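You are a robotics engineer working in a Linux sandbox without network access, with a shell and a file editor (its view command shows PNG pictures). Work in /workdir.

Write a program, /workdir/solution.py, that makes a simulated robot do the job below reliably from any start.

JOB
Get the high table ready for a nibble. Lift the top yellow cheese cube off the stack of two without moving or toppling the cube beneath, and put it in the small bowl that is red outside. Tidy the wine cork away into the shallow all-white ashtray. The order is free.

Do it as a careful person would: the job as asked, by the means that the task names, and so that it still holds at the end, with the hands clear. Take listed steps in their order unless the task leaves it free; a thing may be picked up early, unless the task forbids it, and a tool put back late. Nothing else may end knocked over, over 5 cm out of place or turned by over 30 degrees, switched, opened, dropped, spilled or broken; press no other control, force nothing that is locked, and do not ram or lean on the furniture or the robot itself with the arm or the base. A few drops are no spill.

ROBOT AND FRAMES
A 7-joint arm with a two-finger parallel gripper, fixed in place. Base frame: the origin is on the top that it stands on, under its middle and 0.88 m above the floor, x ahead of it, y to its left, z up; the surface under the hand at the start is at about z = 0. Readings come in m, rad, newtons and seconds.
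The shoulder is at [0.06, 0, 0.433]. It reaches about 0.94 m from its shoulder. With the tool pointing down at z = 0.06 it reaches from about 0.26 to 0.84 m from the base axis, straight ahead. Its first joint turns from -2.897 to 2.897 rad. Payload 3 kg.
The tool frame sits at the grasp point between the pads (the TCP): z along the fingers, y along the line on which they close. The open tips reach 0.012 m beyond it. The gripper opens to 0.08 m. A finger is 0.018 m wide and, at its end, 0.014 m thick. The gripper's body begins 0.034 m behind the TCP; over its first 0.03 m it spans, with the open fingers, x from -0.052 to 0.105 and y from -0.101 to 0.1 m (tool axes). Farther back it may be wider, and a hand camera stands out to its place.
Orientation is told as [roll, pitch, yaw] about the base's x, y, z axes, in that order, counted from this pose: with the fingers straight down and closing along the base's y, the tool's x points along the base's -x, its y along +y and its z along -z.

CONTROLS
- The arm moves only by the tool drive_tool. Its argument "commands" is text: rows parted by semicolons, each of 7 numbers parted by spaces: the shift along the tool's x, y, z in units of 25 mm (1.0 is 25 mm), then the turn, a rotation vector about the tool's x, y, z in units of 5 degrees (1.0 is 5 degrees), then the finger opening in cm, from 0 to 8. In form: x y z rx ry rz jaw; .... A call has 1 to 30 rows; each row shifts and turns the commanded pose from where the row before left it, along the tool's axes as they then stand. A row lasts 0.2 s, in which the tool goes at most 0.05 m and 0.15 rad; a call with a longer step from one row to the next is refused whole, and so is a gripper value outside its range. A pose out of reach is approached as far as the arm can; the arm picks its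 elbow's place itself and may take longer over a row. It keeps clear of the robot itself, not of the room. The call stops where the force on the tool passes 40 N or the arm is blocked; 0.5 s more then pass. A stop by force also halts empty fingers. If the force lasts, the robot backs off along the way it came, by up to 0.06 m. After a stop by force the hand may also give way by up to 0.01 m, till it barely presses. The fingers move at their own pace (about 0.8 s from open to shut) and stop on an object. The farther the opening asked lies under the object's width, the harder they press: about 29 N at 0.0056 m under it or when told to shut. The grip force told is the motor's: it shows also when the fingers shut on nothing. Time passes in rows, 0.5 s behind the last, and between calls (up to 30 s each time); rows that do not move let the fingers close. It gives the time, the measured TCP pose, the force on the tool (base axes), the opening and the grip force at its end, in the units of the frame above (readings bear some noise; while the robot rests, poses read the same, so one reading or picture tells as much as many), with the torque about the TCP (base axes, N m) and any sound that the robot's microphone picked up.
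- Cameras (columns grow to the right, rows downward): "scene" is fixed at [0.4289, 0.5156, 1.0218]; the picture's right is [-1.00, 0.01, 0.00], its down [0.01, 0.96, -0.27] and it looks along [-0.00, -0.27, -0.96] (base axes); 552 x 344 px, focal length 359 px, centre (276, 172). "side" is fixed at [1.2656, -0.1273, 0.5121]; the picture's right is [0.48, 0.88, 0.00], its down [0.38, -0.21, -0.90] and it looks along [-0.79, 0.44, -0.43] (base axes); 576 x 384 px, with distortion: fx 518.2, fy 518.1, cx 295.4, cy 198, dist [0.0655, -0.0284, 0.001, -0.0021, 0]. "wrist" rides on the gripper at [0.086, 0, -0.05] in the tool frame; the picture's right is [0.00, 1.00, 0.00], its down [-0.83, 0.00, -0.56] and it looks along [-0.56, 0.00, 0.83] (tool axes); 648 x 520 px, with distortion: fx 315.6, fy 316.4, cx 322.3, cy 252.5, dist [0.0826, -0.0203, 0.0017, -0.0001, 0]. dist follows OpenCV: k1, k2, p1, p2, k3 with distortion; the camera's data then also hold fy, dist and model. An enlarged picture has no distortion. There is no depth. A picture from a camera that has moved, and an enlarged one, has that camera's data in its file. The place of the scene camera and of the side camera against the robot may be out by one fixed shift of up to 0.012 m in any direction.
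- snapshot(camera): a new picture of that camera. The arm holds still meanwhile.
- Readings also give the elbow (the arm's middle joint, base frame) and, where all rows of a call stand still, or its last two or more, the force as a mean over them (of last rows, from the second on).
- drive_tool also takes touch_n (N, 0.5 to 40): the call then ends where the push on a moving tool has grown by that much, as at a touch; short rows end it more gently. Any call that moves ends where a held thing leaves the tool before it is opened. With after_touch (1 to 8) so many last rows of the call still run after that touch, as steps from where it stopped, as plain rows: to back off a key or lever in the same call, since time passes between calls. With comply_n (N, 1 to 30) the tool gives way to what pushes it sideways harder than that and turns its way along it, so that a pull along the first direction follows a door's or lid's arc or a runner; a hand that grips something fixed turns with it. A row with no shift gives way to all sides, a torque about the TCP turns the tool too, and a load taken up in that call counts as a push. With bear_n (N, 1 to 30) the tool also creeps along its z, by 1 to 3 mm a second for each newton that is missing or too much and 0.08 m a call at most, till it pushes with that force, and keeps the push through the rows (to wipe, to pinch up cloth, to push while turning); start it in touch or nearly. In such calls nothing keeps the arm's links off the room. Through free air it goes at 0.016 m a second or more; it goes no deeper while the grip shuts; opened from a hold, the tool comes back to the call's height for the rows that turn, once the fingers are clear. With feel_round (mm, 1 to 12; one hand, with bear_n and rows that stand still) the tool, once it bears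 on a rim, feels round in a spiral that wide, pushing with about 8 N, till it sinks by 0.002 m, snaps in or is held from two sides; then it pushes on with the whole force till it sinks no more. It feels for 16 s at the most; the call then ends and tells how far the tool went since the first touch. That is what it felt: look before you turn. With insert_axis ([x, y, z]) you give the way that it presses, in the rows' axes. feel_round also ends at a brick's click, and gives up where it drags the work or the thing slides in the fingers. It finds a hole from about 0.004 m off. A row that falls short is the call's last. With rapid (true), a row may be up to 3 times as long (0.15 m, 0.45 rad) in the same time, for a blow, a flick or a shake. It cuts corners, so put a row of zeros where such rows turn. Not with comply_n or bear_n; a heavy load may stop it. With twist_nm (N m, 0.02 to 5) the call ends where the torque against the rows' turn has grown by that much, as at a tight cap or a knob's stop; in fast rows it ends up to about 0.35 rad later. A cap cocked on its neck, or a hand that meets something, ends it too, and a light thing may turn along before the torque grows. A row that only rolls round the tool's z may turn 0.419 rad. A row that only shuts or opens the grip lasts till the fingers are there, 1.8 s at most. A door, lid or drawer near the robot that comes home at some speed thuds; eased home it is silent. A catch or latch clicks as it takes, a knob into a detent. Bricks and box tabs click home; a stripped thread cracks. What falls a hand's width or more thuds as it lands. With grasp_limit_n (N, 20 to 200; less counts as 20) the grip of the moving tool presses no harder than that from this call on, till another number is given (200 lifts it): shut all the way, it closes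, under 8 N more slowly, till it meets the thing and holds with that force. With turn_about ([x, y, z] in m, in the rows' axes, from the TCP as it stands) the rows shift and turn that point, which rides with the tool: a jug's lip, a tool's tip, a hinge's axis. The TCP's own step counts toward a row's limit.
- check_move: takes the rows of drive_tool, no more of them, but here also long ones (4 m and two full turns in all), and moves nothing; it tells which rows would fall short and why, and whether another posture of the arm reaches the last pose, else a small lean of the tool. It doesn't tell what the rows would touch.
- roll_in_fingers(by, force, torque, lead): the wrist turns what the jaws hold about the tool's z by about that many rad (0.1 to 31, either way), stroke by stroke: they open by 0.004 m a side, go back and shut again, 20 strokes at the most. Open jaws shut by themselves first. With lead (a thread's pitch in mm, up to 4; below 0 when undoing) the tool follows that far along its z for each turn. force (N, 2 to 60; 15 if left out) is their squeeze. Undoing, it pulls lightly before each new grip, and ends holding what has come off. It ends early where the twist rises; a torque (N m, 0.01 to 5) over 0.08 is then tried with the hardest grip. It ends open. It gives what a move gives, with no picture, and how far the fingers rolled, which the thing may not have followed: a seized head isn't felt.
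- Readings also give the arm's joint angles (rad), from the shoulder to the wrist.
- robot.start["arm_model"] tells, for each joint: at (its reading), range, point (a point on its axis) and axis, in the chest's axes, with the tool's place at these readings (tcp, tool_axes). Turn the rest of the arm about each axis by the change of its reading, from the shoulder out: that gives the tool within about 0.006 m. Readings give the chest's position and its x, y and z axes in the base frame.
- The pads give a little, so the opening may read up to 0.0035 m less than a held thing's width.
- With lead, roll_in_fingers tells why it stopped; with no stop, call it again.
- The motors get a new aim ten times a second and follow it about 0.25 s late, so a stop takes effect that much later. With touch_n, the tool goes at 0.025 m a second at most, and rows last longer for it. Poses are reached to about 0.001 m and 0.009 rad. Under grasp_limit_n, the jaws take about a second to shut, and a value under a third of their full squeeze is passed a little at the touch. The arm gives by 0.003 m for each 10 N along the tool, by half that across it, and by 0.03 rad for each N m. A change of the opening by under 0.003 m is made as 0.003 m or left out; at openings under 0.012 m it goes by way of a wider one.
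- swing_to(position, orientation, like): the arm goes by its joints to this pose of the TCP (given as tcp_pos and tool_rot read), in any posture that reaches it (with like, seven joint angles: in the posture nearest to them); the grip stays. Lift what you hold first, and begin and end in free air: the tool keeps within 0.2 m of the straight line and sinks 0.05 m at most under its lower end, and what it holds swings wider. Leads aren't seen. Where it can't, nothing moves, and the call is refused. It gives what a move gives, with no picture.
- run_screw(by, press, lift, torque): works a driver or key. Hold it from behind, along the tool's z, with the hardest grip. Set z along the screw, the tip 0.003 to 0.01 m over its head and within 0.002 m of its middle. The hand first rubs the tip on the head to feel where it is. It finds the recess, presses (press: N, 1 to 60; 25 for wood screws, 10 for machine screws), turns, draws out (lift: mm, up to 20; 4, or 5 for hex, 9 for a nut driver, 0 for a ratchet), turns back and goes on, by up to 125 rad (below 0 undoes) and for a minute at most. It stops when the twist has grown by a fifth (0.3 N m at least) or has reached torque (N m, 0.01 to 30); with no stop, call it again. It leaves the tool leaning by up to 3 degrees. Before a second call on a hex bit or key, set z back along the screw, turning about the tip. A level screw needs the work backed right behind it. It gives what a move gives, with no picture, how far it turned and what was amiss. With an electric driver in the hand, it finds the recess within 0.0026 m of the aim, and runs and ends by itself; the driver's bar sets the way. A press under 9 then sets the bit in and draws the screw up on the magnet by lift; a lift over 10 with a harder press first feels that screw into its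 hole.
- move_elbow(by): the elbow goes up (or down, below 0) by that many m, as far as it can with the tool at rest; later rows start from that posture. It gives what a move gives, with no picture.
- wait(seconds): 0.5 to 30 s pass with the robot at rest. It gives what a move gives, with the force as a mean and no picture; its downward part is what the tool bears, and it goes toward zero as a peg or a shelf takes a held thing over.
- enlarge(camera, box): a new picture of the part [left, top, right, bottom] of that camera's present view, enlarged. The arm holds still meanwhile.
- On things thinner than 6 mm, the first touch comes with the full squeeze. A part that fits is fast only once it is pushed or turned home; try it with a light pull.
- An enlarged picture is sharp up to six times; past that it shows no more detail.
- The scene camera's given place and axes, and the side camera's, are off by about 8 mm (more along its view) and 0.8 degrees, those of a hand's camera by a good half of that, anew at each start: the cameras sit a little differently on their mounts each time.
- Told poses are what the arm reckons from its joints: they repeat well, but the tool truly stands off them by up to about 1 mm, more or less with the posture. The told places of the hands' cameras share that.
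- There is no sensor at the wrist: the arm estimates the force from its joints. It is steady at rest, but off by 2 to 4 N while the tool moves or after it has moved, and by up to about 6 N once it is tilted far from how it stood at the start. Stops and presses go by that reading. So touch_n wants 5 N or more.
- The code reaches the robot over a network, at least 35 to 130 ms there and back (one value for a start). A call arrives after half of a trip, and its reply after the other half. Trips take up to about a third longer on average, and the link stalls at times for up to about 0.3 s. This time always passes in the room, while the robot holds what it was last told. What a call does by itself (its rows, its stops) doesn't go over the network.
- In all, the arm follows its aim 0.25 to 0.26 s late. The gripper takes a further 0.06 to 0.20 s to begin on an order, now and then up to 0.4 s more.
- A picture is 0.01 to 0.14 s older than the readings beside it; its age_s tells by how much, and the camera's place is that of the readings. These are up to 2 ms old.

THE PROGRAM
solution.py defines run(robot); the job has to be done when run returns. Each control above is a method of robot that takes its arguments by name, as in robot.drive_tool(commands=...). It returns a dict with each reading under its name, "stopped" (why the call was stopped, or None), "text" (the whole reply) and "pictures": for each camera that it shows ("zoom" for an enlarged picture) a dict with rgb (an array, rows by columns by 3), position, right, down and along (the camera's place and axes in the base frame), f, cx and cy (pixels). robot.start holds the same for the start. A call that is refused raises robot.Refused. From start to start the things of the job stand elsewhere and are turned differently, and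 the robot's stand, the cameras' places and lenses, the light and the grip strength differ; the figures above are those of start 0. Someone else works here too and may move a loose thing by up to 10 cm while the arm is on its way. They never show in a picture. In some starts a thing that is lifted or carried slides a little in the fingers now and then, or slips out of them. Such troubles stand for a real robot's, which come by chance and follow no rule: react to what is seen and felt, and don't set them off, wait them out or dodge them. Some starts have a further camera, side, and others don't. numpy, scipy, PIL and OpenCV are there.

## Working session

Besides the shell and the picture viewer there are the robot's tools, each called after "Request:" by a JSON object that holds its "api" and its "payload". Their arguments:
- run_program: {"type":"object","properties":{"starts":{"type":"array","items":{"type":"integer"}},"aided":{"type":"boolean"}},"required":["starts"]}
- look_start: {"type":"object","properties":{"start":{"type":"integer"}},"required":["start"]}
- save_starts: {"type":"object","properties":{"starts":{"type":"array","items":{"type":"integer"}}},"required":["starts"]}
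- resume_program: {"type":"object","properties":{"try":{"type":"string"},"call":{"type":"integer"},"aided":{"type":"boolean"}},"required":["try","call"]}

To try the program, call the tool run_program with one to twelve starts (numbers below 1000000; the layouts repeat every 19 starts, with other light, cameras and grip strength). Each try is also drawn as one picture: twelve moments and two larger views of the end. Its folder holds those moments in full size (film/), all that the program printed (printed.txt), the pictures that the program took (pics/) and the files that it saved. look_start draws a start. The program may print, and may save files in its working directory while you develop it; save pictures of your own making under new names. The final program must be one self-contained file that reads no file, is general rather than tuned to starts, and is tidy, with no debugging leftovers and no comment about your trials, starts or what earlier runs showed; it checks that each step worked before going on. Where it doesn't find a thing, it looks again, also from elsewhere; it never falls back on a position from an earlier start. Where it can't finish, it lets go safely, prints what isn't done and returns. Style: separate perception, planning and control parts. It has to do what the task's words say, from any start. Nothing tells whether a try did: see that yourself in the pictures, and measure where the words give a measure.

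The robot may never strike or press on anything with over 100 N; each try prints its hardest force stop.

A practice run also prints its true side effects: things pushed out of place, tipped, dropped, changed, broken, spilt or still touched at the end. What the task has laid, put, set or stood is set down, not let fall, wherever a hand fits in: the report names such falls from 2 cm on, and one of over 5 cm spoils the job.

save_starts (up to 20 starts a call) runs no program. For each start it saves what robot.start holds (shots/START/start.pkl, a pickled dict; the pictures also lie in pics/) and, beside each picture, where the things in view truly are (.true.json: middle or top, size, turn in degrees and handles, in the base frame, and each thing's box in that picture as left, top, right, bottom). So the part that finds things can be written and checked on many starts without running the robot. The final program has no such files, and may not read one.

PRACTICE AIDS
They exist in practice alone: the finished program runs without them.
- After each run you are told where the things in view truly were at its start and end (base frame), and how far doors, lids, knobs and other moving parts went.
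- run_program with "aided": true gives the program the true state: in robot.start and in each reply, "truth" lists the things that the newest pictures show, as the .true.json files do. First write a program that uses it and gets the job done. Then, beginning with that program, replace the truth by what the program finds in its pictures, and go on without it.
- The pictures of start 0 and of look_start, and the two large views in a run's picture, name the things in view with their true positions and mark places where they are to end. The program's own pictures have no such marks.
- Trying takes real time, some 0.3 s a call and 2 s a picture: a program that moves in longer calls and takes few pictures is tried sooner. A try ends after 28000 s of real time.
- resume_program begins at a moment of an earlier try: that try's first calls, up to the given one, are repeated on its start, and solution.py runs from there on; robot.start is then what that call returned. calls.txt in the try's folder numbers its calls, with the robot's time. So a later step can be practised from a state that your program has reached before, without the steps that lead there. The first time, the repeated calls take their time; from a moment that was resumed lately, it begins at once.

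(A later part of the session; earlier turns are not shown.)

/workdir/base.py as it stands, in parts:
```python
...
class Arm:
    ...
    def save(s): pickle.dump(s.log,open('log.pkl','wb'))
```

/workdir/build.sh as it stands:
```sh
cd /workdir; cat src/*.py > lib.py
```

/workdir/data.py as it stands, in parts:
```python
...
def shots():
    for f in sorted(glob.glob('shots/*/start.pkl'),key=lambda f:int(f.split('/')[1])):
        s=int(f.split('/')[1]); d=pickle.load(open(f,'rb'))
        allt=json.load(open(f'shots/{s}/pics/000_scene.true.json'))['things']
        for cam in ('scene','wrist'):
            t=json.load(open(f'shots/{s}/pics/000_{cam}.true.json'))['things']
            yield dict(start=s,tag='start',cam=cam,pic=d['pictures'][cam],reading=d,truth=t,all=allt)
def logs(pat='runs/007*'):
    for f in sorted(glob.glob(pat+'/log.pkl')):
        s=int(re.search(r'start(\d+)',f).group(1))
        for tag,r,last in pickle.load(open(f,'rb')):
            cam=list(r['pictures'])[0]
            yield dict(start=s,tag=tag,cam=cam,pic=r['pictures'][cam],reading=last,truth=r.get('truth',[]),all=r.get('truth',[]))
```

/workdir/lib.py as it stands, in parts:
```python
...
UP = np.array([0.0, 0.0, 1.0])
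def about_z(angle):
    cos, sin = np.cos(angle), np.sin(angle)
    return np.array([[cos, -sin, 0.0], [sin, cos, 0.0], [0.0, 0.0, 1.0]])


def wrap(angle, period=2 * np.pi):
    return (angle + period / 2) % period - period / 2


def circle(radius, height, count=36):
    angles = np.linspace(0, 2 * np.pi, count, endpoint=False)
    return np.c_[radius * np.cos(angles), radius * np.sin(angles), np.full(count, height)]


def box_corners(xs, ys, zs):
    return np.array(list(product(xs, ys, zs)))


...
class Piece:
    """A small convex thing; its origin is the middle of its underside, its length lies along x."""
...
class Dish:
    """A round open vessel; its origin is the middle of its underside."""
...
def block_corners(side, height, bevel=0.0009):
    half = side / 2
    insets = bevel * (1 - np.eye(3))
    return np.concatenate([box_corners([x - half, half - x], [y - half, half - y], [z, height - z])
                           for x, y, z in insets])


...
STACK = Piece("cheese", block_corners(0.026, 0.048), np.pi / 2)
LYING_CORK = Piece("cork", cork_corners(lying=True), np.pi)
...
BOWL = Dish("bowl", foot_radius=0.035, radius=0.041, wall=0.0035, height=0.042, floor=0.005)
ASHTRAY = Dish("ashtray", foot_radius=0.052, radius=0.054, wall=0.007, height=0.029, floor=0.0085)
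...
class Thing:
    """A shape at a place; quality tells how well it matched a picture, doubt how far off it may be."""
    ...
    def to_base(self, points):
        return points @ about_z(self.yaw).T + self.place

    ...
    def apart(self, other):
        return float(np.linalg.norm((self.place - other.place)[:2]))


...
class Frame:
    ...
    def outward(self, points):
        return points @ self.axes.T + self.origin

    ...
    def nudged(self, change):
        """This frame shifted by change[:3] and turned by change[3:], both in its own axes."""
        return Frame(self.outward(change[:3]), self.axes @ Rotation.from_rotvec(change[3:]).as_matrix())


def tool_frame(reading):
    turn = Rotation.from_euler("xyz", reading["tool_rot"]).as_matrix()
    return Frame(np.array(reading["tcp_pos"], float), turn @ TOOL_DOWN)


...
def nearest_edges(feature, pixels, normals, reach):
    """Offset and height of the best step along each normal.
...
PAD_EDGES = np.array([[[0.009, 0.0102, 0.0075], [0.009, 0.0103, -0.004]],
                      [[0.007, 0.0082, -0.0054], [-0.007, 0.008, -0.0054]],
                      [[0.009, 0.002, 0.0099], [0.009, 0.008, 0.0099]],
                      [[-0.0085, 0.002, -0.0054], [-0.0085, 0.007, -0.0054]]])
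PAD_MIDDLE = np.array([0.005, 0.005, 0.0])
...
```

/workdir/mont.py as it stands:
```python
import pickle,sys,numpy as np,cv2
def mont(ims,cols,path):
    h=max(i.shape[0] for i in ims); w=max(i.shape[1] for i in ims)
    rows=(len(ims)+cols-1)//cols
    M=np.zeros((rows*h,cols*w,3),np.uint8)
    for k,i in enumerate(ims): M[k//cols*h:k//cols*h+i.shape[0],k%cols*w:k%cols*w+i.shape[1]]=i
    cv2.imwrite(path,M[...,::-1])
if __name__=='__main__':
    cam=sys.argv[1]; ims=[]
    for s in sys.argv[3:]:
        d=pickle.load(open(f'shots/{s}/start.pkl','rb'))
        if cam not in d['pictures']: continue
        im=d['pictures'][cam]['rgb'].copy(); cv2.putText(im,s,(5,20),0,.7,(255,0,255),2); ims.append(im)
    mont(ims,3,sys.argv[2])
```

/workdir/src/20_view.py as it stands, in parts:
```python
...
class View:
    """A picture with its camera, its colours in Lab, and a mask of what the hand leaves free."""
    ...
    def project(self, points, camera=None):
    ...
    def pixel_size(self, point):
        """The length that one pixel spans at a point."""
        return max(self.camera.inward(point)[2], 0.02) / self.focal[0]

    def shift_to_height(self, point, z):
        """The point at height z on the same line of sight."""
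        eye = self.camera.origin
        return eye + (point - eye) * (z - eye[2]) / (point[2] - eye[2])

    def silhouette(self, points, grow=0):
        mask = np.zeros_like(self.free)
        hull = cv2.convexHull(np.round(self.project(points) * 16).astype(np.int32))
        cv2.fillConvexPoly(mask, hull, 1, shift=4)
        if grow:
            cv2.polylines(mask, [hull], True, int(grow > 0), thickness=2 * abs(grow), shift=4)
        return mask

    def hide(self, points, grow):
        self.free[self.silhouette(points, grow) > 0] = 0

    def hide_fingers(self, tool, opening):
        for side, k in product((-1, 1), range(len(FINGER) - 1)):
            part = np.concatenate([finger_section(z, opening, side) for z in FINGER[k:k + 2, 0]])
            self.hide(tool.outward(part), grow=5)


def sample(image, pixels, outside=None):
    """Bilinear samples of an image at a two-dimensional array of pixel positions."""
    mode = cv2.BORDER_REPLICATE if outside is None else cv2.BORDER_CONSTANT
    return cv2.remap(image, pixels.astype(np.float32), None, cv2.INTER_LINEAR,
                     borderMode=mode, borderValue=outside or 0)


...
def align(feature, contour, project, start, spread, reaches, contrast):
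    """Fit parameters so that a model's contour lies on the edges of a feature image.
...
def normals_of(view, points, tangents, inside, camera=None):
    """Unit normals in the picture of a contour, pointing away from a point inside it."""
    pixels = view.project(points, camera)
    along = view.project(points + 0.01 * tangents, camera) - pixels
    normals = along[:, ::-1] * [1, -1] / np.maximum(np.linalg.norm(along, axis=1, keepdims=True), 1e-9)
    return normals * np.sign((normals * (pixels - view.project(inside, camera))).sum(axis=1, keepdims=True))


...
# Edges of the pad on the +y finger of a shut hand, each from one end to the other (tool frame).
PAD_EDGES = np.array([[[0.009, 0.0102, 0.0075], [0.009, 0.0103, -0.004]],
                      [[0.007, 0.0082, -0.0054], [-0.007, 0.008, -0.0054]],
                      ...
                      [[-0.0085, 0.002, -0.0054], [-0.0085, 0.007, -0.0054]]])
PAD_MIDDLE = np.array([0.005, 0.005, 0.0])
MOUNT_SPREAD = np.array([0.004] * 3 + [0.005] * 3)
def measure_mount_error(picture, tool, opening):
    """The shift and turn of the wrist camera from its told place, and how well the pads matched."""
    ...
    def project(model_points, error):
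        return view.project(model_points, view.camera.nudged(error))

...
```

```bash
cd /workdir; python3 - <<'E'
s=open('src/20_view.py').read()
a=s.index('PAD_EDGES = '); b=s.index('PAD_MIDDLE = ')
s=s[:a]+'''PAD_EDGES = np.array([[[0.009, 0.01024, 0.0075], [0.009, 0.01028, -0.004]],
                      [[0.007, 0.00912, -0.0054], [-0.007, 0.00912, -0.0054]],
                      [[0.009, 0.002, 0.01005], [0.009, 0.008, 0.01005]],
                      [[-0.0085, 0.002, -0.0054], [-0.0085, 0.007, -0.0054]]])
'''+s[b:]
open('src/20_view.py','w').write(s)
E
cat > src/30_detect.py <<'E'
# ---- Fitting a shape to a picture

# Per kind: the mix of L, a and b that sets it off from the table, and that mix's usual contrast.
TINTS = {"cheese": (np.float32([0.0, -1.5, 1.0]), 22.0),
         "cork": (np.float32([-0.25, 1.5, 1.0]), 14.0),
         "bowl": (np.float32([0.0, 1.0, 0.0]), 20.0)}
WHITE_ON_TABLE = (np.float32([1.0, 2.0, 2.0]), 6.0)


def tint(lab, kind):
    return lab @ TINTS[kind][0]


def edge_feature(view, kind):
    if kind in TINTS:
        return tint(view.lab, kind), TINTS[kind][1]
    return view.lab * WHITE_ON_TABLE[0], WHITE_ON_TABLE[1]


def contour_of(view, thing, count=72):
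    """Visible points of a thing's outline (own frame), their normals in the picture, and their share."""
    corners = thing.shape.corners
    pixels = view.project(thing.to_base(corners)).astype(np.float32)
    loop = cv2.convexHull(pixels, returnPoints=False)[:, 0]
    loop = np.r_[loop, loop[0]]
    way = np.r_[0, np.cumsum(np.linalg.norm(np.diff(pixels[loop], axis=0), axis=1) + 1e-6)]
    stops = (np.arange(count) + 0.5) / count * way[-1]
    side = np.searchsorted(way, stops) - 1
    tangents = corners[loop[side + 1]] - corners[loop[side]]
    points = corners[loop[side]] + tangents * ((stops - way[side]) / np.diff(way)[side])[:, None]
    middle = thing.place + UP * thing.shape.height / 2
    normals = normals_of(view, thing.to_base(points), tangents @ about_z(thing.yaw).T, middle[None])
    if isinstance(thing.shape, Dish):
        mouth = circle(thing.shape.radius - thing.shape.wall, thing.shape.height - 0.0005, count)
        inward = -normals_of(view, thing.to_base(mouth), np.cross(UP, mouth) @ about_z(thing.yaw).T,
                             (thing.place + UP * thing.shape.height)[None])
        points, normals = np.r_[points, mouth], np.r_[normals, inward]
    shown = sample(view.free, view.project(thing.to_base(points))[None], outside=0)[0] > 0
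    return points[shown], normals[shown], float(shown.mean())


def rough_pose(view, guess, feature, contrast, scope):
    """The pose of a piece near a guess whose outline best parts its tint from the surroundings."""
    symmetry = guess.shape.symmetry
    yaws = np.arange(0, symmetry, np.pi / 12) if symmetry else [0.0]
    shifts = box_corners(*[np.linspace(-scope, scope, 13)] * 2, [0.0])
    depth = max(1.5, 0.002 / view.pixel_size(guess.place))
    best, best_score = guess, -np.inf
    for yaw in yaws:
        turned = replace(guess, yaw=yaw)
        points, normals, _ = contour_of(view, turned, 48)
        if len(points) < 8:
            continue
        pixels = view.project(turned.to_base(points) + shifts[:, None])
        steps = sample(feature, pixels - depth * normals) - sample(feature, pixels + depth * normals)
        scores = np.clip(steps / contrast, -1, 1).mean(axis=1)
        if scores.max() > best_score:
            best, best_score = replace(turned, place=guess.place + shifts[scores.argmax()]), scores.max()
    return best


def colour_match(view, thing):
    """From 0 to 1: how far the colours in and around a thing's silhouette are those of its kind."""
    size = view.pixel_size(thing.place)
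    corners, kind, free = thing.corners(), thing.shape.kind, view.free > 0
    near, far = (view.silhouette(corners, int(np.ceil(margin / size))) > 0 for margin in (0.003, 0.018))
    inner, outer = view.lab[(view.silhouette(corners) > 0) & free], view.lab[far & ~near & free]
    if min(len(inner), len(outer)) < 15:
        return 0.0
    ground = np.median(outer, axis=0)
    inner, outer = inner - ground, outer - ground
    red = np.percentile(tint(inner, "bowl"), 92) / TINTS["bowl"][1]
    if kind == "bowl":
        return float(np.clip(2.5 * red - 0.3, 0, 1))
    if kind == "ashtray":
        pale = np.mean((inner[:, 0] > -0.35 * ground[0]) & (inner[:, 2] < 2))
        return float(np.clip(1.5 * pale, 0, 1) * np.clip(2 - 6 * red, 0, 1))
    filled, spilt = (np.clip(tint(part, kind) / (0.6 * TINTS[kind][1]), 0, 1).mean() for part in (inner, outer))
    match = np.clip(1.3 * (filled - spilt), 0, 1)
    if kind == "cork":
        match *= np.clip(2.5 - 2 * red, 0, 1) * np.clip(1 + np.median(inner[:, 1]) / 2, 0, 1)
    return float(match)


def fit(view, guess, scope=0.012):
    """The thing of the guessed shape and height that best matches the picture near the guess."""
    feature, contrast = edge_feature(view, guess.shape.kind)
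    if isinstance(guess.shape, Piece):
        guess = rough_pose(view, guess, feature, contrast, scope)

    def posed(parameters):
        return replace(guess, place=np.r_[parameters[:2], guess.place[2]], yaw=parameters[2])

    size = view.pixel_size(guess.place)
    reaches = [max(2, round(length / size)) for length in (0.004, 0.0025, 0.0015, 0.001)]
    spread = np.array([0.01, 0.01, 0.3 if guess.shape.symmetry else 1e-6])
    parameters, support = align(feature, lambda p: contour_of(view, posed(p))[:2],
                                lambda points, p: view.project(posed(p).to_base(points)),
                                np.r_[guess.place[:2], guess.yaw], spread, reaches, 0.4 * contrast)
    thing = posed(parameters)
    shown = min(1.0, contour_of(view, thing)[2] / 0.55)
    distance = np.linalg.norm(thing.place - view.camera.origin)
    return replace(thing, quality=support * shown * colour_match(view, thing), doubt=0.02 * distance ** 2)


# ---- Searching a whole picture

class Overhead:
    """A picture redrawn as seen from straight above, on the level of the ashtray's rim."""

    CELL = 0.002
    LEVEL = ASHTRAY.height

    def __init__(self, view):
        self.view = view
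        coarse = box_corners(*[np.arange(-1.1, 1.1, 0.02)] * 2, [self.LEVEL])
        shown = coarse[self.shows(coarse[None])[0]]
        low, high = (shown.min(axis=0), shown.max(axis=0)) if len(shown) else (np.zeros(3), np.zeros(3))
        xs, ys = np.meshgrid(*(np.arange(a - 0.06, b + 0.06, self.CELL) for a, b in zip(low[:2], high[:2])))
        self.points = np.dstack([xs, ys, np.full_like(xs, self.LEVEL)])
        self.valid = self.shows(self.points)
        self.lab = sample(view.lab, view.project(self.points))
        self.relative = (self.lab - self.ground()) * self.valid[..., None]

    def shows(self, points):
        radius = np.hypot(points[..., 0], points[..., 1])
        sight = self.view.camera.origin - points
        steep = sight[..., 2] > 0.3 * np.linalg.norm(sight, axis=-1)
        in_picture = sample(self.view.free, self.view.project(points), outside=0) > 0
        return in_picture & steep & (radius > 0.15) & (radius < 1.08)

    def ground(self):
        """The table's own colour at each cell: the median over a wide patch."""
        patchy, valid = self.lab[::4, ::4].copy(), self.valid[::4, ::4]
        patchy[~valid] = np.median(patchy[valid], axis=0) if valid.any() else 0
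        gain, bias = np.float32([2.5, 3, 3]), np.float32([0, 128, 128])
        smooth = cv2.medianBlur(np.clip(patchy * gain + bias + 0.5, 0, 255).astype(np.uint8), 21)
        return cv2.resize((smooth - bias) / gain, self.lab.shape[1::-1])

    def peaks(self, response, least, count=5):
        tops = (response == cv2.dilate(response, np.ones((15, 15)))) & (response > least)
        return self.points[tops][np.argsort(-response[tops])[:count]]

    def blobs(self, kind):
        """Middles of small patches with the tint of a kind."""
        level = np.clip(tint(self.relative, kind) / TINTS[kind][1], 0, 1)
        level[tint(self.relative, "bowl") > 0.8 * TINTS["bowl"][1]] = 0
        fine, wide = (cv2.GaussianBlur(level, (0, 0), sigma / self.CELL) for sigma in (0.007, 0.022))
        return self.peaks(fine - 1.3 * wide, 0.15, count=7)

    def rings(self, dish):
        """Middles of circular edges of the size of a dish's rim."""
        lab = cv2.GaussianBlur(self.lab * WHITE_ON_TABLE[0], (0, 0), 0.6)
        gx, gy = (cv2.Sobel(lab, cv2.CV_32F, dx, 1 - dx) / 8 for dx in (1, 0))
        weight = cv2.erode(self.valid.astype(np.float32), np.ones((3, 3))) / ((gx ** 2 + gy ** 2).sum(axis=2) + 1.5)
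        eye = self.view.camera.origin[2]
        scale = (eye - self.LEVEL) / max(eye - dish.height, 0.02) / self.CELL
        span = int(dish.radius * scale) + 4
        dy, dx = np.mgrid[-span:span + 1, -span:span + 1].astype(np.float32)
        band = sum(np.exp(-(np.hypot(dx, dy) - radius * scale) ** 2)
                   for radius in (dish.radius, dish.radius - dish.wall))
        band, twice = band / band.sum(), 2 * np.arctan2(dy, dx)
        response = sum(cv2.filter2D(part.sum(axis=2) * weight, -1, kernel, borderType=cv2.BORDER_CONSTANT)
                       for part, kernel in ((gx ** 2 - gy ** 2, band * np.cos(twice)),
                                            (2 * gx * gy, band * np.sin(twice))))
        return self.peaks(response, 0.15, count=3)

    def search(self, shape, levels=(0.0,)):
        """Things of a shape that stand at one of the given levels, the best match first."""
        is_dish = isinstance(shape, Dish)
        marked = shape.height if is_dish else 0.6 * shape.height
        found = []
        for spot in self.rings(shape) if is_dish else self.blobs(shape.kind):
            places = [self.view.shift_to_height(spot, level + marked) - UP * marked for level in levels]
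            found += [fit(self.view, Thing(shape, place)) for place in places]
        return sorted(found, key=lambda thing: -thing.quality)


E
sh build.sh; cat > t_det.py <<'E'
import numpy as np,data,cv2,pickle,time,sys
from lib import *
from t_col import thing
from multiprocessing import Pool
cv2.setNumThreads(1)
np.set_printoptions(precision=2,suppress=True,linewidth=170)
def mkview(d,cal):
    if d['cam']=='scene': return View(d['pic'])
    tool=tool_frame(d['reading']); w=d['reading']['opening']
    v=View(d['pic'],cal[d['start']]); v.hide_fingers(tool,w)
    for o in d['truth']:
        t=thing(o)
        if t is not None and isinstance(t.shape,Piece) and d['reading']['finger_force']>5 and np.linalg.norm(t.place-tool.origin)<.04: v.hide(t.corners(),8)
    return v
def work(i):
    d=D[i]; t0=time.time(); v=mkview(d,CAL); o=Overhead(v); out=[]
    T=[t for t in map(thing,d['all']) if t is not None]
    for sh in (BOWL,ASHTRAY,STACK,LYING_CORK):
        if sh is STACK and not d['tag'].startswith(('start','top_look','top_hover','top_pre')): continue
        if sh is LYING_CORK and d['tag'] in('cork_lift','ashtray_look2','ashtray_hover','ashtray_in','ashtray_after','end'): continue
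        tr=[t for t in T if t.shape.kind==sh.kind]; F=o.search(sh); tol=.045 if d['cam']=='scene' else .02
        good=[f for f in F if tr and f.apart(tr[0])<tol]; bad=[f for f in F if f not in good]
        vis=any(t is not None and t.shape.kind==sh.kind for t in map(thing,d['truth']))
        out.append(dict(i=i,start=d['start'],tag=d['tag'],cam=d['cam'],kind=sh.kind,vis=vis,q=good[0].quality if good else 0,
           err=(good[0].place-tr[0].place)[:2] if good else None,dyaw=wrap(good[0].yaw-tr[0].yaw,sh.symmetry) if good and sh.symmetry else 0,
           bad=bad[0].quality if bad else 0,badp=bad[0].place if bad else None,t=time.time()-t0,axes=tool_frame(d['reading']).axes))
    return out
D=list(data.shots())+list(data.logs())
CAL={d['start']:measure_mount_error(d['pic'],tool_frame(d['reading']),d['reading']['opening'])[0] for d in D if d['tag']=='start' and d['cam']=='wrist'}
if __name__=='__main__':
    R=sum(Pool(2).map(work,range(len(D)),8),[]); pickle.dump(R,open('det.pkl','wb'))
    print('time',np.percentile([r['t'] for r in R],[50,100]))
    for kind in ('bowl','ashtray','cheese','cork'):
        pre={'bowl':'ramekin','cheese':'top'}.get(kind,kind)
        for name,sel in [('scene',lambda r:r['cam']=='scene'),('wstart',lambda r:r['cam']=='wrist' and r['tag']=='start')]+[(t,lambda r,t=t:r['tag'].rstrip('2')==pre+'_'+t) for t in('look','hover','pre','in','after')]+[('other',lambda r:r['cam']=='wrist' and r['tag']!='start' and not r['tag'].startswith(pre))]:
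            S=[r for r in R if r['kind']==kind and sel(r)]; V=[r for r in S if r['vis']]
            if not V: continue
            E=np.array([r['axes'][:2,:2].T@r['err'] for r in V if r['q']>.3]).reshape(-1,2)*1e3
            print(f'{kind:8}{name:7}n={len(V):3} q',np.percentile([r['q'] for r in V],[0,10,50]),'bad',np.percentile([r['bad'] for r in S],[90,100]),'err',E.mean(0),E.std(0),np.abs(E).max(0) if len(E) else '','yaw %.1f'%np.degrees(max(abs(r['dyaw']) for r in V if r['q']>.3 or r['q']==max(x['q'] for x in V))))
E
time python3 t_det.py 2>&1 | grep -v -i warn
```

```text
time [0.21 1.18]
bowl    scene  n= 92 q [0.   0.39 0.65] bad [0.   0.01] err [1.88 0.42] [11.82 10.47] [28.14 27.25] yaw 0.0
bowl    wstart n= 80 q [0.   0.   0.77] bad [0.12 0.16] err [ 3.24 -0.39] [3.53 2.28] [15.28  6.5 ] yaw 0.0
bowl    look   n= 23 q [0.44 0.48 0.51] bad [0.02 0.11] err [ 1.18 -0.5 ] [1.21 0.86] [3.15 1.93] yaw 0.0
bowl    hover  n= 11 q [0.32 0.38 0.4 ] bad [0.02 0.02] err [2.61 0.17] [0.89 0.59] [4.38 0.89] yaw 0.0
bowl    in     n= 11 q [0.   0.34 0.38] bad [0.05 0.06] err [3.61 0.02] [0.74 0.56] [4.69 1.17] yaw 0.0
bowl    after  n= 11 q [0.43 0.44 0.49] bad [0.02 0.02] err [ 1.06 -0.94] [1.04 0.92] [3.68 2.44] yaw 0.0
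bowl    other  n=156 q [0. 0. 0.] bad [0.07 0.13] err [ 1.62 -0.82] [2.61 1.25] [8.99 3.62] yaw 0.0
ashtray scene  n= 92 q [0.   0.53 0.78] bad [0.57 0.69] err [2.55 1.26] [11.7  10.68] [31.67 27.41] yaw 0.0
ashtray wstart n= 80 q [0.   0.   0.69] bad [0.61 0.75] err [ 3.09 -0.62] [2.07 2.9 ] [ 9.45 16.57] yaw 0.0
ashtray look   n= 24 q [0.53 0.54 0.64] bad [0.54 0.61] err [1.86 0.79] [0.89 0.78] [3.13 2.61] yaw 0.0
ashtray hover  n= 12 q [0.49 0.52 0.56] bad [0.56 0.62] err [1.87 0.37] [0.84 0.74] [3.41 1.64] yaw 0.0
ashtray in     n= 12 q [0.   0.05 0.6 ] bad [0.   0.22] err [ 2.18 -0.02] [0.68 0.59] [3.42 1.2 ] yaw 0.0
ashtray after  n= 12 q [0.55 0.56 0.64] bad [0.58 0.61] err [1.81 0.69] [0.98 0.58] [3.1  1.71] yaw 0.0
ashtray other  n=152 q [0. 0. 0.] bad [0.6  0.67] err [0.97 0.01] [3.59 2.76] [17.22 14.75] yaw 0.0
cheese  scene  n= 80 q [0.53 0.99 1.  ] bad [0.46 0.73] err [0.99 0.85] [11.47 10.31] [28.51 27.73] yaw 4.3
cheese  wstart n= 80 q [0.   0.   0.99] bad [0.38 0.7 ] err [ 2.3  -0.12] [1.88 1.52] [7.13 4.36] yaw 36.5
cheese  look   n= 12 q [0.45 0.99 1.  ] bad [0.   0.21] err [1.71 0.1 ] [0.9  0.53] [3.64 1.48] yaw 1.5
cheese  hover  n= 12 q [0.69 0.99 1.  ] bad [0. 0.] err [1.49 0.1 ] [0.55 0.5 ] [2.87 1.29] yaw 0.7
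cheese  pre    n= 12 q [0.   0.07 0.99] bad [0.14 0.22] err [1.16 0.3 ] [0.78 0.56] [2.73 1.46] yaw 1.2
cork    scene  n= 80 q [0.   0.57 0.79] bad [0.74 0.96] err [0.92 0.12] [12.19 10.32] [31.46 28.49] yaw 25.1
cork    wstart n= 80 q [0.   0.   0.58] bad [0.42 0.81] err [ 2.9  -0.05] [1.64 1.35] [7.04 3.84] yaw 17.3
cork    look   n= 12 q [0.42 0.44 0.73] bad [0.71 0.73] err [1.81 0.87] [1.24 1.82] [4.06 4.5 ] yaw 21.2
cork    hover  n= 12 q [0.34 0.51 0.6 ] bad [0.35 0.41] err [1.63 0.46] [0.91 1.18] [3.02 3.64] yaw 15.9
cork    pre    n= 12 q [0.   0.31 0.61] bad [0.   0.28] err [0.62 0.25] [1.06 0.93] [2.3  2.41] yaw 0.9
cork    other  n=116 q [0. 0. 0.] bad [0.39 0.76] err [1.88 0.5 ] [0.79 0.83] [3.54 2.15] yaw 11.3
real	1m20.989s
user	2m19.427s
sys	0m8.016s
```

```bash
cd /workdir; cat > ov.py <<'E'
import numpy as np,cv2
from lib import *
from mont import mont
def overlay(d,v,things,label='',size=330,centre=None,span=None):
    t=things[0]; c=v.project((t.place+UP*t.shape.height/2)[None] if centre is None else centre[None])[0]
    h=span or max(22,int(np.ptp(v.project(t.corners()),axis=0).max()*.65)); k=size/2/h
    M=np.array([[k,0,size/2-k*c[0]],[0,k,size/2-k*c[1]]]); im=cv2.warpAffine(d['pic']['rgb'],M,(size,size),flags=cv2.INTER_CUBIC)
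    for t,col in zip(things,[(0,0,255),(0,255,0),(255,0,255)]):
        for p in v.project(t.to_base(contour_of(v,t,48)[0]))@M[:,:2].T+M[:,2]: cv2.circle(im,tuple(p.round().astype(int).tolist()),1,col,-1)
    cv2.putText(im,label,(3,14),0,.45,(255,0,255),1); return im
E
cat > t_ov.py <<'E'
from t_det import *
from ov import *
ims=[]
for tag,sh in [('ramekin_hover',BOWL),('ashtray_hover',ASHTRAY),('cork_look',LYING_CORK)]:
    L=[d for d in D if d['tag']==tag]
    if sh is LYING_CORK: L=sorted(L,key=lambda d:-[abs(r['dyaw']) for r in pickle.load(open('det.pkl','rb')) if r['start']==d['start'] and r['tag']==tag and r['kind']=='cork'][0])
    for d in L[:5]:
        v=mkview(d,CAL); t=[t for t in map(thing,d['truth']) if t and t.shape is sh][0]; f=Overhead(v).search(sh); f=[x for x in f if x.apart(t)<.02][0]
        ims.append(overlay(d,v,[f,t],f"{d['start']} {f.quality:.2f}"))
mont(ims,5,'viz/a.png')
E
python3 t_ov.py
```

```text
(no output)
```

View /workdir/viz/a.png

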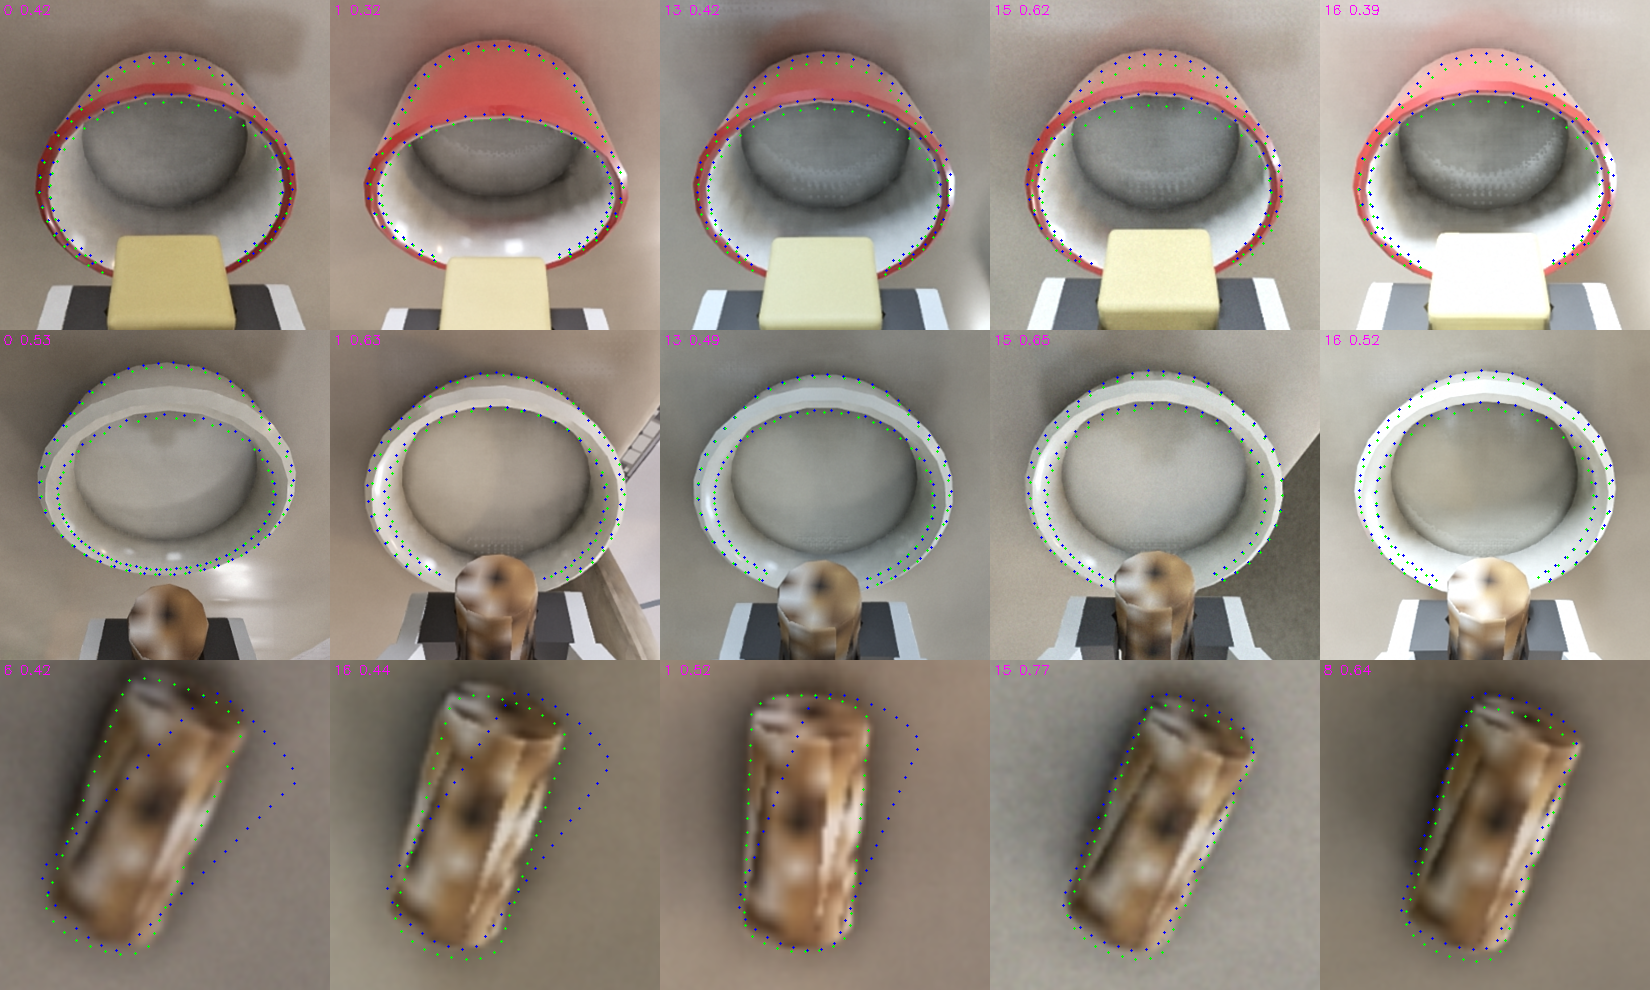

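```bash
cd /workdir; cat > t_glob.py <<'E'
from t_det import *
import lib
from scipy.optimize import least_squares
def shapes(q):
    return {'bowl':Dish('bowl',q[0],q[1],q[2],q[3],.005),'ashtray':Dish('ashtray',q[4],q[5],q[6],q[7],.0085),'cheese':Piece('cheese',block_corners(q[8],.048,q[9]),np.pi/2)}
q=np.array([.035,.041,.0035,.042,.052,.054,.007,.029,.026,.0009]); q0=q.copy(); c=np.zeros(6)
L=[]
for d in D:
    for pre,kind in (('ramekin','bowl'),('ashtray','ashtray'),('top','cheese')):
        if d['tag'].startswith(pre) and d['tag']!='top_lift':
            t=[t for t in map(thing,d['truth']) if t and t.shape.kind==kind]
            if t: L.append((d,mkview(d,CAL),kind,np.r_[t[0].place[:2],0],t[0].yaw))
for it in range(3):
    S=shapes(q); A=[];B=[];K=[]
    for d,v,kind,pl,yaw in L:
        cam0=v.camera; v.camera=cam0.nudged(c)
        f=fit(v,Thing(S[kind],pl,yaw),.003)
        if f.quality>.3 and np.linalg.norm(f.place-pl)<.006:
            pts,n,_=contour_of(v,f); px=v.project(f.to_base(pts)); feat,con=edge_feature(v,kind); o,st=nearest_edges(feat,px,n,5)
            ok=st>.5*con; tgt=px+n*o[:,None]; T=Thing(S[kind],pl,f.yaw if kind=='cheese' else 0.)
            base=v.project(T.to_base(pts)); sz=v.pixel_size(pl)*1e3
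            J=[((v.project(T.to_base(pts),v.camera.nudged(e*1e-4))-base)*n).sum(1)/1e-4 for e in np.eye(6)]
            mouth=(np.abs(np.hypot(pts[:,0],pts[:,1])-(S[kind].radius-S[kind].wall))<1e-6)&(pts[:,2]>.02) if kind!='cheese' else np.zeros(len(pts),bool)
            rad=pts*[1,1,0]/np.hypot(pts[:,0],pts[:,1])[:,None]; h=pts[:,2:]/S[kind].height; m=mouth[:,None]
            dirs=[0*pts]*10
            if kind=='cheese': dirs[8]=pts*[1,1,0]/q[8]
            else:
                k=0 if kind=='bowl' else 4; dirs[k]=rad*(1-h)*~m; dirs[k+1]=rad*h; dirs[k+2]=-rad*m; dirs[k+3]=UP*h
            J+=[((v.project(T.to_base(pts+1e-4*u))-base)*n).sum(1)/1e-4 for u in dirs]
            A.append((np.array(J).T*sz)[ok]); B.append((((tgt-base)*n).sum(1)*sz)[ok])
        v.camera=cam0
    A=np.concatenate(A);B=np.concatenate(B); pr=np.r_[[.004]*3,[.004]*3,[.002]*10]; cur=np.r_[c,q-q0]
    r=least_squares(lambda x:np.r_[A@(x*pr)-B,3*(x+cur/pr)],np.zeros(16),loss='soft_l1',f_scale=.7); x=r.x*pr
    c+=x[:6]; q+=x[6:]; print(len(B),'rms',np.std(A@x-B),'cam',c*1e3,'dims',q*1e3)
np.save('c.npy',c)
# carry the common camera offset over into the pad model
d=D[1]; tool=tool_frame(d['reading']); v=View(d['pic']); vm=View(d['pic'],-c); E=PAD_EDGES.copy()
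for k,(a,b) in enumerate(PAD_EDGES):
    ax=[1,1,2,0][k]
    for j in (0,1):
        dl=[]
        for sd in (1,-1):
            f=lambda p:tool.outward(((p+[0,.04,0])*[1,sd,1])[None]); n=normals_of(v,f(E[k,j]),f(b)-f(a),f(PAD_MIDDLE))
            g=((v.project(f(E[k,j]+np.eye(3)[ax]*1e-3))-v.project(f(E[k,j])))*n).sum()/1e-3
            dl.append(((vm.project(f(E[k,j]))-v.project(f(E[k,j])))*n).sum()/g)
        E[k,j,ax]+=np.mean(dl)
print((E*1e3).round(2).tolist())
E
python3 t_glob.py
```

```text
15898 rms 44.65216963289727 cam [ -34.64   21.29  -14.29   54.91  220.17 -540.38] dims [28.95 43.56  2.62 62.54 32.12 -7.41 -6.61 57.52 27.96  0.9 ]
4842 rms 20.40559341387624 cam [ -44.68   27.49  -16.17   95.28  274.09 -656.27] dims [47.52 57.29  9.24 39.12 32.84 -8.34  7.   60.28 29.82  0.9 ]
3312 rms 22.20700486893949 cam [ -61.85   76.64   20.2   383.68  361.4  -691.07] dims [ 35.01  40.96   5.45  40.34  13.44 -23.96   7.    52.21  20.39   0.9 ]
[[[9.0, -13.49, 7.5], [9.0, -12.74, -4.0]], [[7.0, -13.81, -5.4], [-7.0, -17.07, -5.4]], [[9.0, 2.0, 4.49], [9.0, 8.0, 4.97]], [[9.63, 2.0, -5.4], [10.12, 7.0, -5.4]]]
```

```bash
cd /workdir; sed -i "s/f.yaw if kind=='cheese' else 0.)/f.yaw)/" t_glob.py; python3 t_glob.py
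```

```text
15898 rms 1.5670512955919838 cam [ 0.11  1.7   1.57  1.94 -1.67  0.34] dims [33.48 41.96  3.8  42.24 51.62 54.69  7.68 28.5  25.73  0.9 ]
15986 rms 1.3966594222004298 cam [ 0.06  1.79  2.09  2.06 -1.07  0.51] dims [30.95 41.8   3.79 42.5  51.34 54.75  8.1  28.22 25.61  0.9 ]
16054 rms 1.306500981195321 cam [ 0.01  1.84  2.47  2.09 -0.65  0.62] dims [28.85 41.67  3.76 42.6  51.15 54.74  8.43 27.87 25.53  0.9 ]
[[[9.0, 8.5, 7.5], [9.0, 8.53, -4.0]], [[7.0, 7.89, -5.4], [-7.0, 7.85, -5.4]], [[9.0, 2.0, 9.08], [9.0, 8.0, 9.08]], [[-8.75, 2.0, -5.4], [-8.75, 7.0, -5.4]]]
```

```bash
cd /workdir && ls -la . src && cat build.sh && cat src/10_model.py
```

```text
.:
total 504
drwxr-xr-x  8 agent agent   4096 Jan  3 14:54 .
drwxr-xr-x 22 root  root    4096 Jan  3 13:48 ..
-rw-r--r--  1 agent agent   1607 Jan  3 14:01 base.py
-rw-r--r--  1 agent agent     35 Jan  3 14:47 build.sh
-rw-r--r--  1 agent agent    176 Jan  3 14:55 c.npy
-rw-r--r--  1 agent agent    844 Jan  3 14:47 data.py
-rw-r--r--  1 agent agent 390855 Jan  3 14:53 det.pkl
-rw-r--r--  1 agent agent    740 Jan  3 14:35 geo.py
-rw-r--r--  1 agent agent  22785 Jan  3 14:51 lib.py
-rw-r--r--  1 agent agent    648 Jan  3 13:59 mont.py
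-rw-r--r--  1 agent agent    719 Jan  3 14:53 ov.py
drwxr-xr-x  2 agent agent   4096 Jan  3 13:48 pics
drwxr-xr-x 16 agent agent   4096 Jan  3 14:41 runs
drwxr-xr-x 82 agent agent   4096 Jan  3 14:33 shots
-rw-r--r--  1 agent agent    353 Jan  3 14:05 showlog.py
-rw-r--r--  1 agent agent   3854 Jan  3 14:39 solution.py
drwxr-xr-x  2 agent agent   4096 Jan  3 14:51 src
drwxr-xr-x  3 agent agent   4096 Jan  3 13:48 start0
-rw-r--r--  1 agent agent   1908 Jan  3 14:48 t_cal.py
-rw-r--r--  1 agent agent    776 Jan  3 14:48 t_cal2.py
-rw-r--r--  1 agent agent   1360 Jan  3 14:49 t_col.py
-rw-r--r--  1 agent agent   3048 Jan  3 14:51 t_det.py
-rw-r--r--  1 agent agent   2904 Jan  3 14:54 t_glob.py
-rw-r--r--  1 agent agent    621 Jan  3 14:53 t_ov.py
-rw-r--r--  1 agent agent    601 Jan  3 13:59 tab.py
drwxr-xr-x  2 agent agent   4096 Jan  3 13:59 viz

src:
total 36
drwxr-xr-x 2 agent agent 4096 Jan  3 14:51 .
drwxr-xr-x 8 agent agent 4096 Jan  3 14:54 ..
-rw-r--r-- 1 agent agent 5695 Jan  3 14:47 10_model.py
-rw-r--r-- 1 agent agent 7705 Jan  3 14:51 20_view.py
-rw-r--r-- 1 agent agent 9385 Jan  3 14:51 30_detect.py
cd /workdir; cat src/*.py > lib.py
"""Put the top cheese cube into the red bowl and the wine cork into the white ashtray.

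The file has five parts: models of the things and of the hand, perception, planning, control,
and the job itself. Lengths are in metres and angles in radians, in the base frame unless noted.
"""
from dataclasses import dataclass, replace
from itertools import product

import cv2
import numpy as np
from scipy.spatial.transform import Rotation

# ======================================================================================
# Models
# ======================================================================================

TOOL_DOWN = np.diag([-1.0, 1.0, -1.0])
UP = np.array([0.0, 0.0, 1.0])


def about_z(angle):
    cos, sin = np.cos(angle), np.sin(angle)
    return np.array([[cos, -sin, 0.0], [sin, cos, 0.0], [0.0, 0.0, 1.0]])


def wrap(angle, period=2 * np.pi):
    return (angle + period / 2) % period - period / 2


def circle(radius, height, count=36):
    angles = np.linspace(0, 2 * np.pi, count, endpoint=False)
    return np.c_[radius * np.cos(angles), radius * np.sin(angles), np.full(count, height)]


def box_corners(xs, ys, zs):
    return np.array(list(product(xs, ys, zs)))


def box_distance(points, low, high):
    """Signed distance of points from an axis-aligned box."""
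    excess = np.maximum(np.asarray(low) - points, points - np.asarray(high))
    return np.linalg.norm(np.maximum(excess, 0), axis=-1) + np.minimum(excess.max(axis=-1), 0)


class Piece:
    """A small convex thing; its origin is the middle of its underside, its length lies along x."""

    def __init__(self, kind, corners, symmetry):
        self.kind, self.corners, self.symmetry = kind, corners, symmetry
        self.length, self.width, self.height = np.ptp(corners, axis=0)

    def distance(self, points):
        return box_distance(points, self.corners.min(axis=0), self.corners.max(axis=0))


class Dish:
    """A round open vessel; its origin is the middle of its underside."""

    symmetry = None

    def __init__(self, kind, foot_radius, radius, wall, height, floor):
        self.kind, self.foot_radius, self.radius = kind, foot_radius, radius
        self.wall, self.height, self.floor = wall, height, floor
        self.corners = np.r_[circle(foot_radius, 0.001), circle(radius, height - 0.001)]

    def distance(self, points):
        radius, z = np.hypot(points[..., 0], points[..., 1]), points[..., 2]
        outside = np.interp(z, [0, self.height], [self.foot_radius, self.radius])
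        section = np.stack([radius - outside, z], axis=-1)
        to_wall = box_distance(section, [-self.wall, -1.0], [0.0, self.height])
        to_floor = box_distance(section, [-1.0, -1.0], [0.0, self.floor])
        return np.minimum(to_wall, to_floor)


def block_corners(side, height, bevel=0.0009):
    half = side / 2
    insets = bevel * (1 - np.eye(3))
    return np.concatenate([box_corners([x - half, half - x], [y - half, half - y], [z, height - z])
                           for x, y, z in insets])


def cork_corners(lying, radius=0.0103, length=0.042):
    corners = np.r_[circle(radius, 0.0, 16), circle(radius, length, 16)]
    return corners[:, [2, 1, 0]] + [-length / 2, 0.0, radius] if lying else corners


CUBE = Piece("cheese", block_corners(0.026, 0.024), np.pi / 2)
STACK = Piece("cheese", block_corners(0.026, 0.048), np.pi / 2)
LYING_CORK = Piece("cork", cork_corners(lying=True), np.pi)
STANDING_CORK = Piece("cork", cork_corners(lying=False), None)
BOWL = Dish("bowl", foot_radius=0.035, radius=0.041, wall=0.0035, height=0.042, floor=0.005)
ASHTRAY = Dish("ashtray", foot_radius=0.052, radius=0.054, wall=0.007, height=0.029, floor=0.0085)


@dataclass(frozen=True, eq=False)
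class Thing:
    """A shape at a place; quality tells how well it matched a picture, doubt how far off it may be."""

    shape: object
    place: np.ndarray
    yaw: float = 0.0
    quality: float = 0.0
    doubt: float = 0.0

    @property
    def top(self):
        return self.place[2] + self.shape.height

    def to_base(self, points):
        return points @ about_z(self.yaw).T + self.place

    def corners(self):
        return self.to_base(self.shape.corners)

    def distance(self, points):
        return self.shape.distance((points - self.place) @ about_z(self.yaw))

    def apart(self, other):
        return float(np.linalg.norm((self.place - other.place)[:2]))


# The hand, in the tool frame. A finger's sections: z, half its width, its inner and outer side.
TIP = 0.012
FINGER = np.array([[TIP, 0.009, 0.0, 0.0145],
                   [-0.008, 0.009, 0.0, 0.0145],
                   [-0.025, 0.0105, 0.012, 0.0263],
                   [-0.034, 0.0105, 0.012, 0.0263]])
WIDE_OPEN = 0.08


def finger_section(z, opening, side):
    half, inner, outer = (np.interp(-z, -FINGER[:, 0], column) for column in FINGER[:, 1:].T)
    return box_corners([-half, 0.0, half], side * (opening / 2 + np.array([inner, outer])), [z])


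@dataclass(frozen=True, eq=False)
class Frame:
    """A rigid frame: where its origin is, and its axes as the columns of a matrix."""

    origin: np.ndarray
    axes: np.ndarray

    def outward(self, points):
        return points @ self.axes.T + self.origin

    def inward(self, points):
        return (points - self.origin) @ self.axes

    def nudged(self, change):
        """This frame shifted by change[:3] and turned by change[3:], both in its own axes."""
        return Frame(self.outward(change[:3]), self.axes @ Rotation.from_rotvec(change[3:]).as_matrix())


def tool_frame(reading):
    turn = Rotation.from_euler("xyz", reading["tool_rot"]).as_matrix()
    return Frame(np.array(reading["tcp_pos"], float), turn @ TOOL_DOWN)
```

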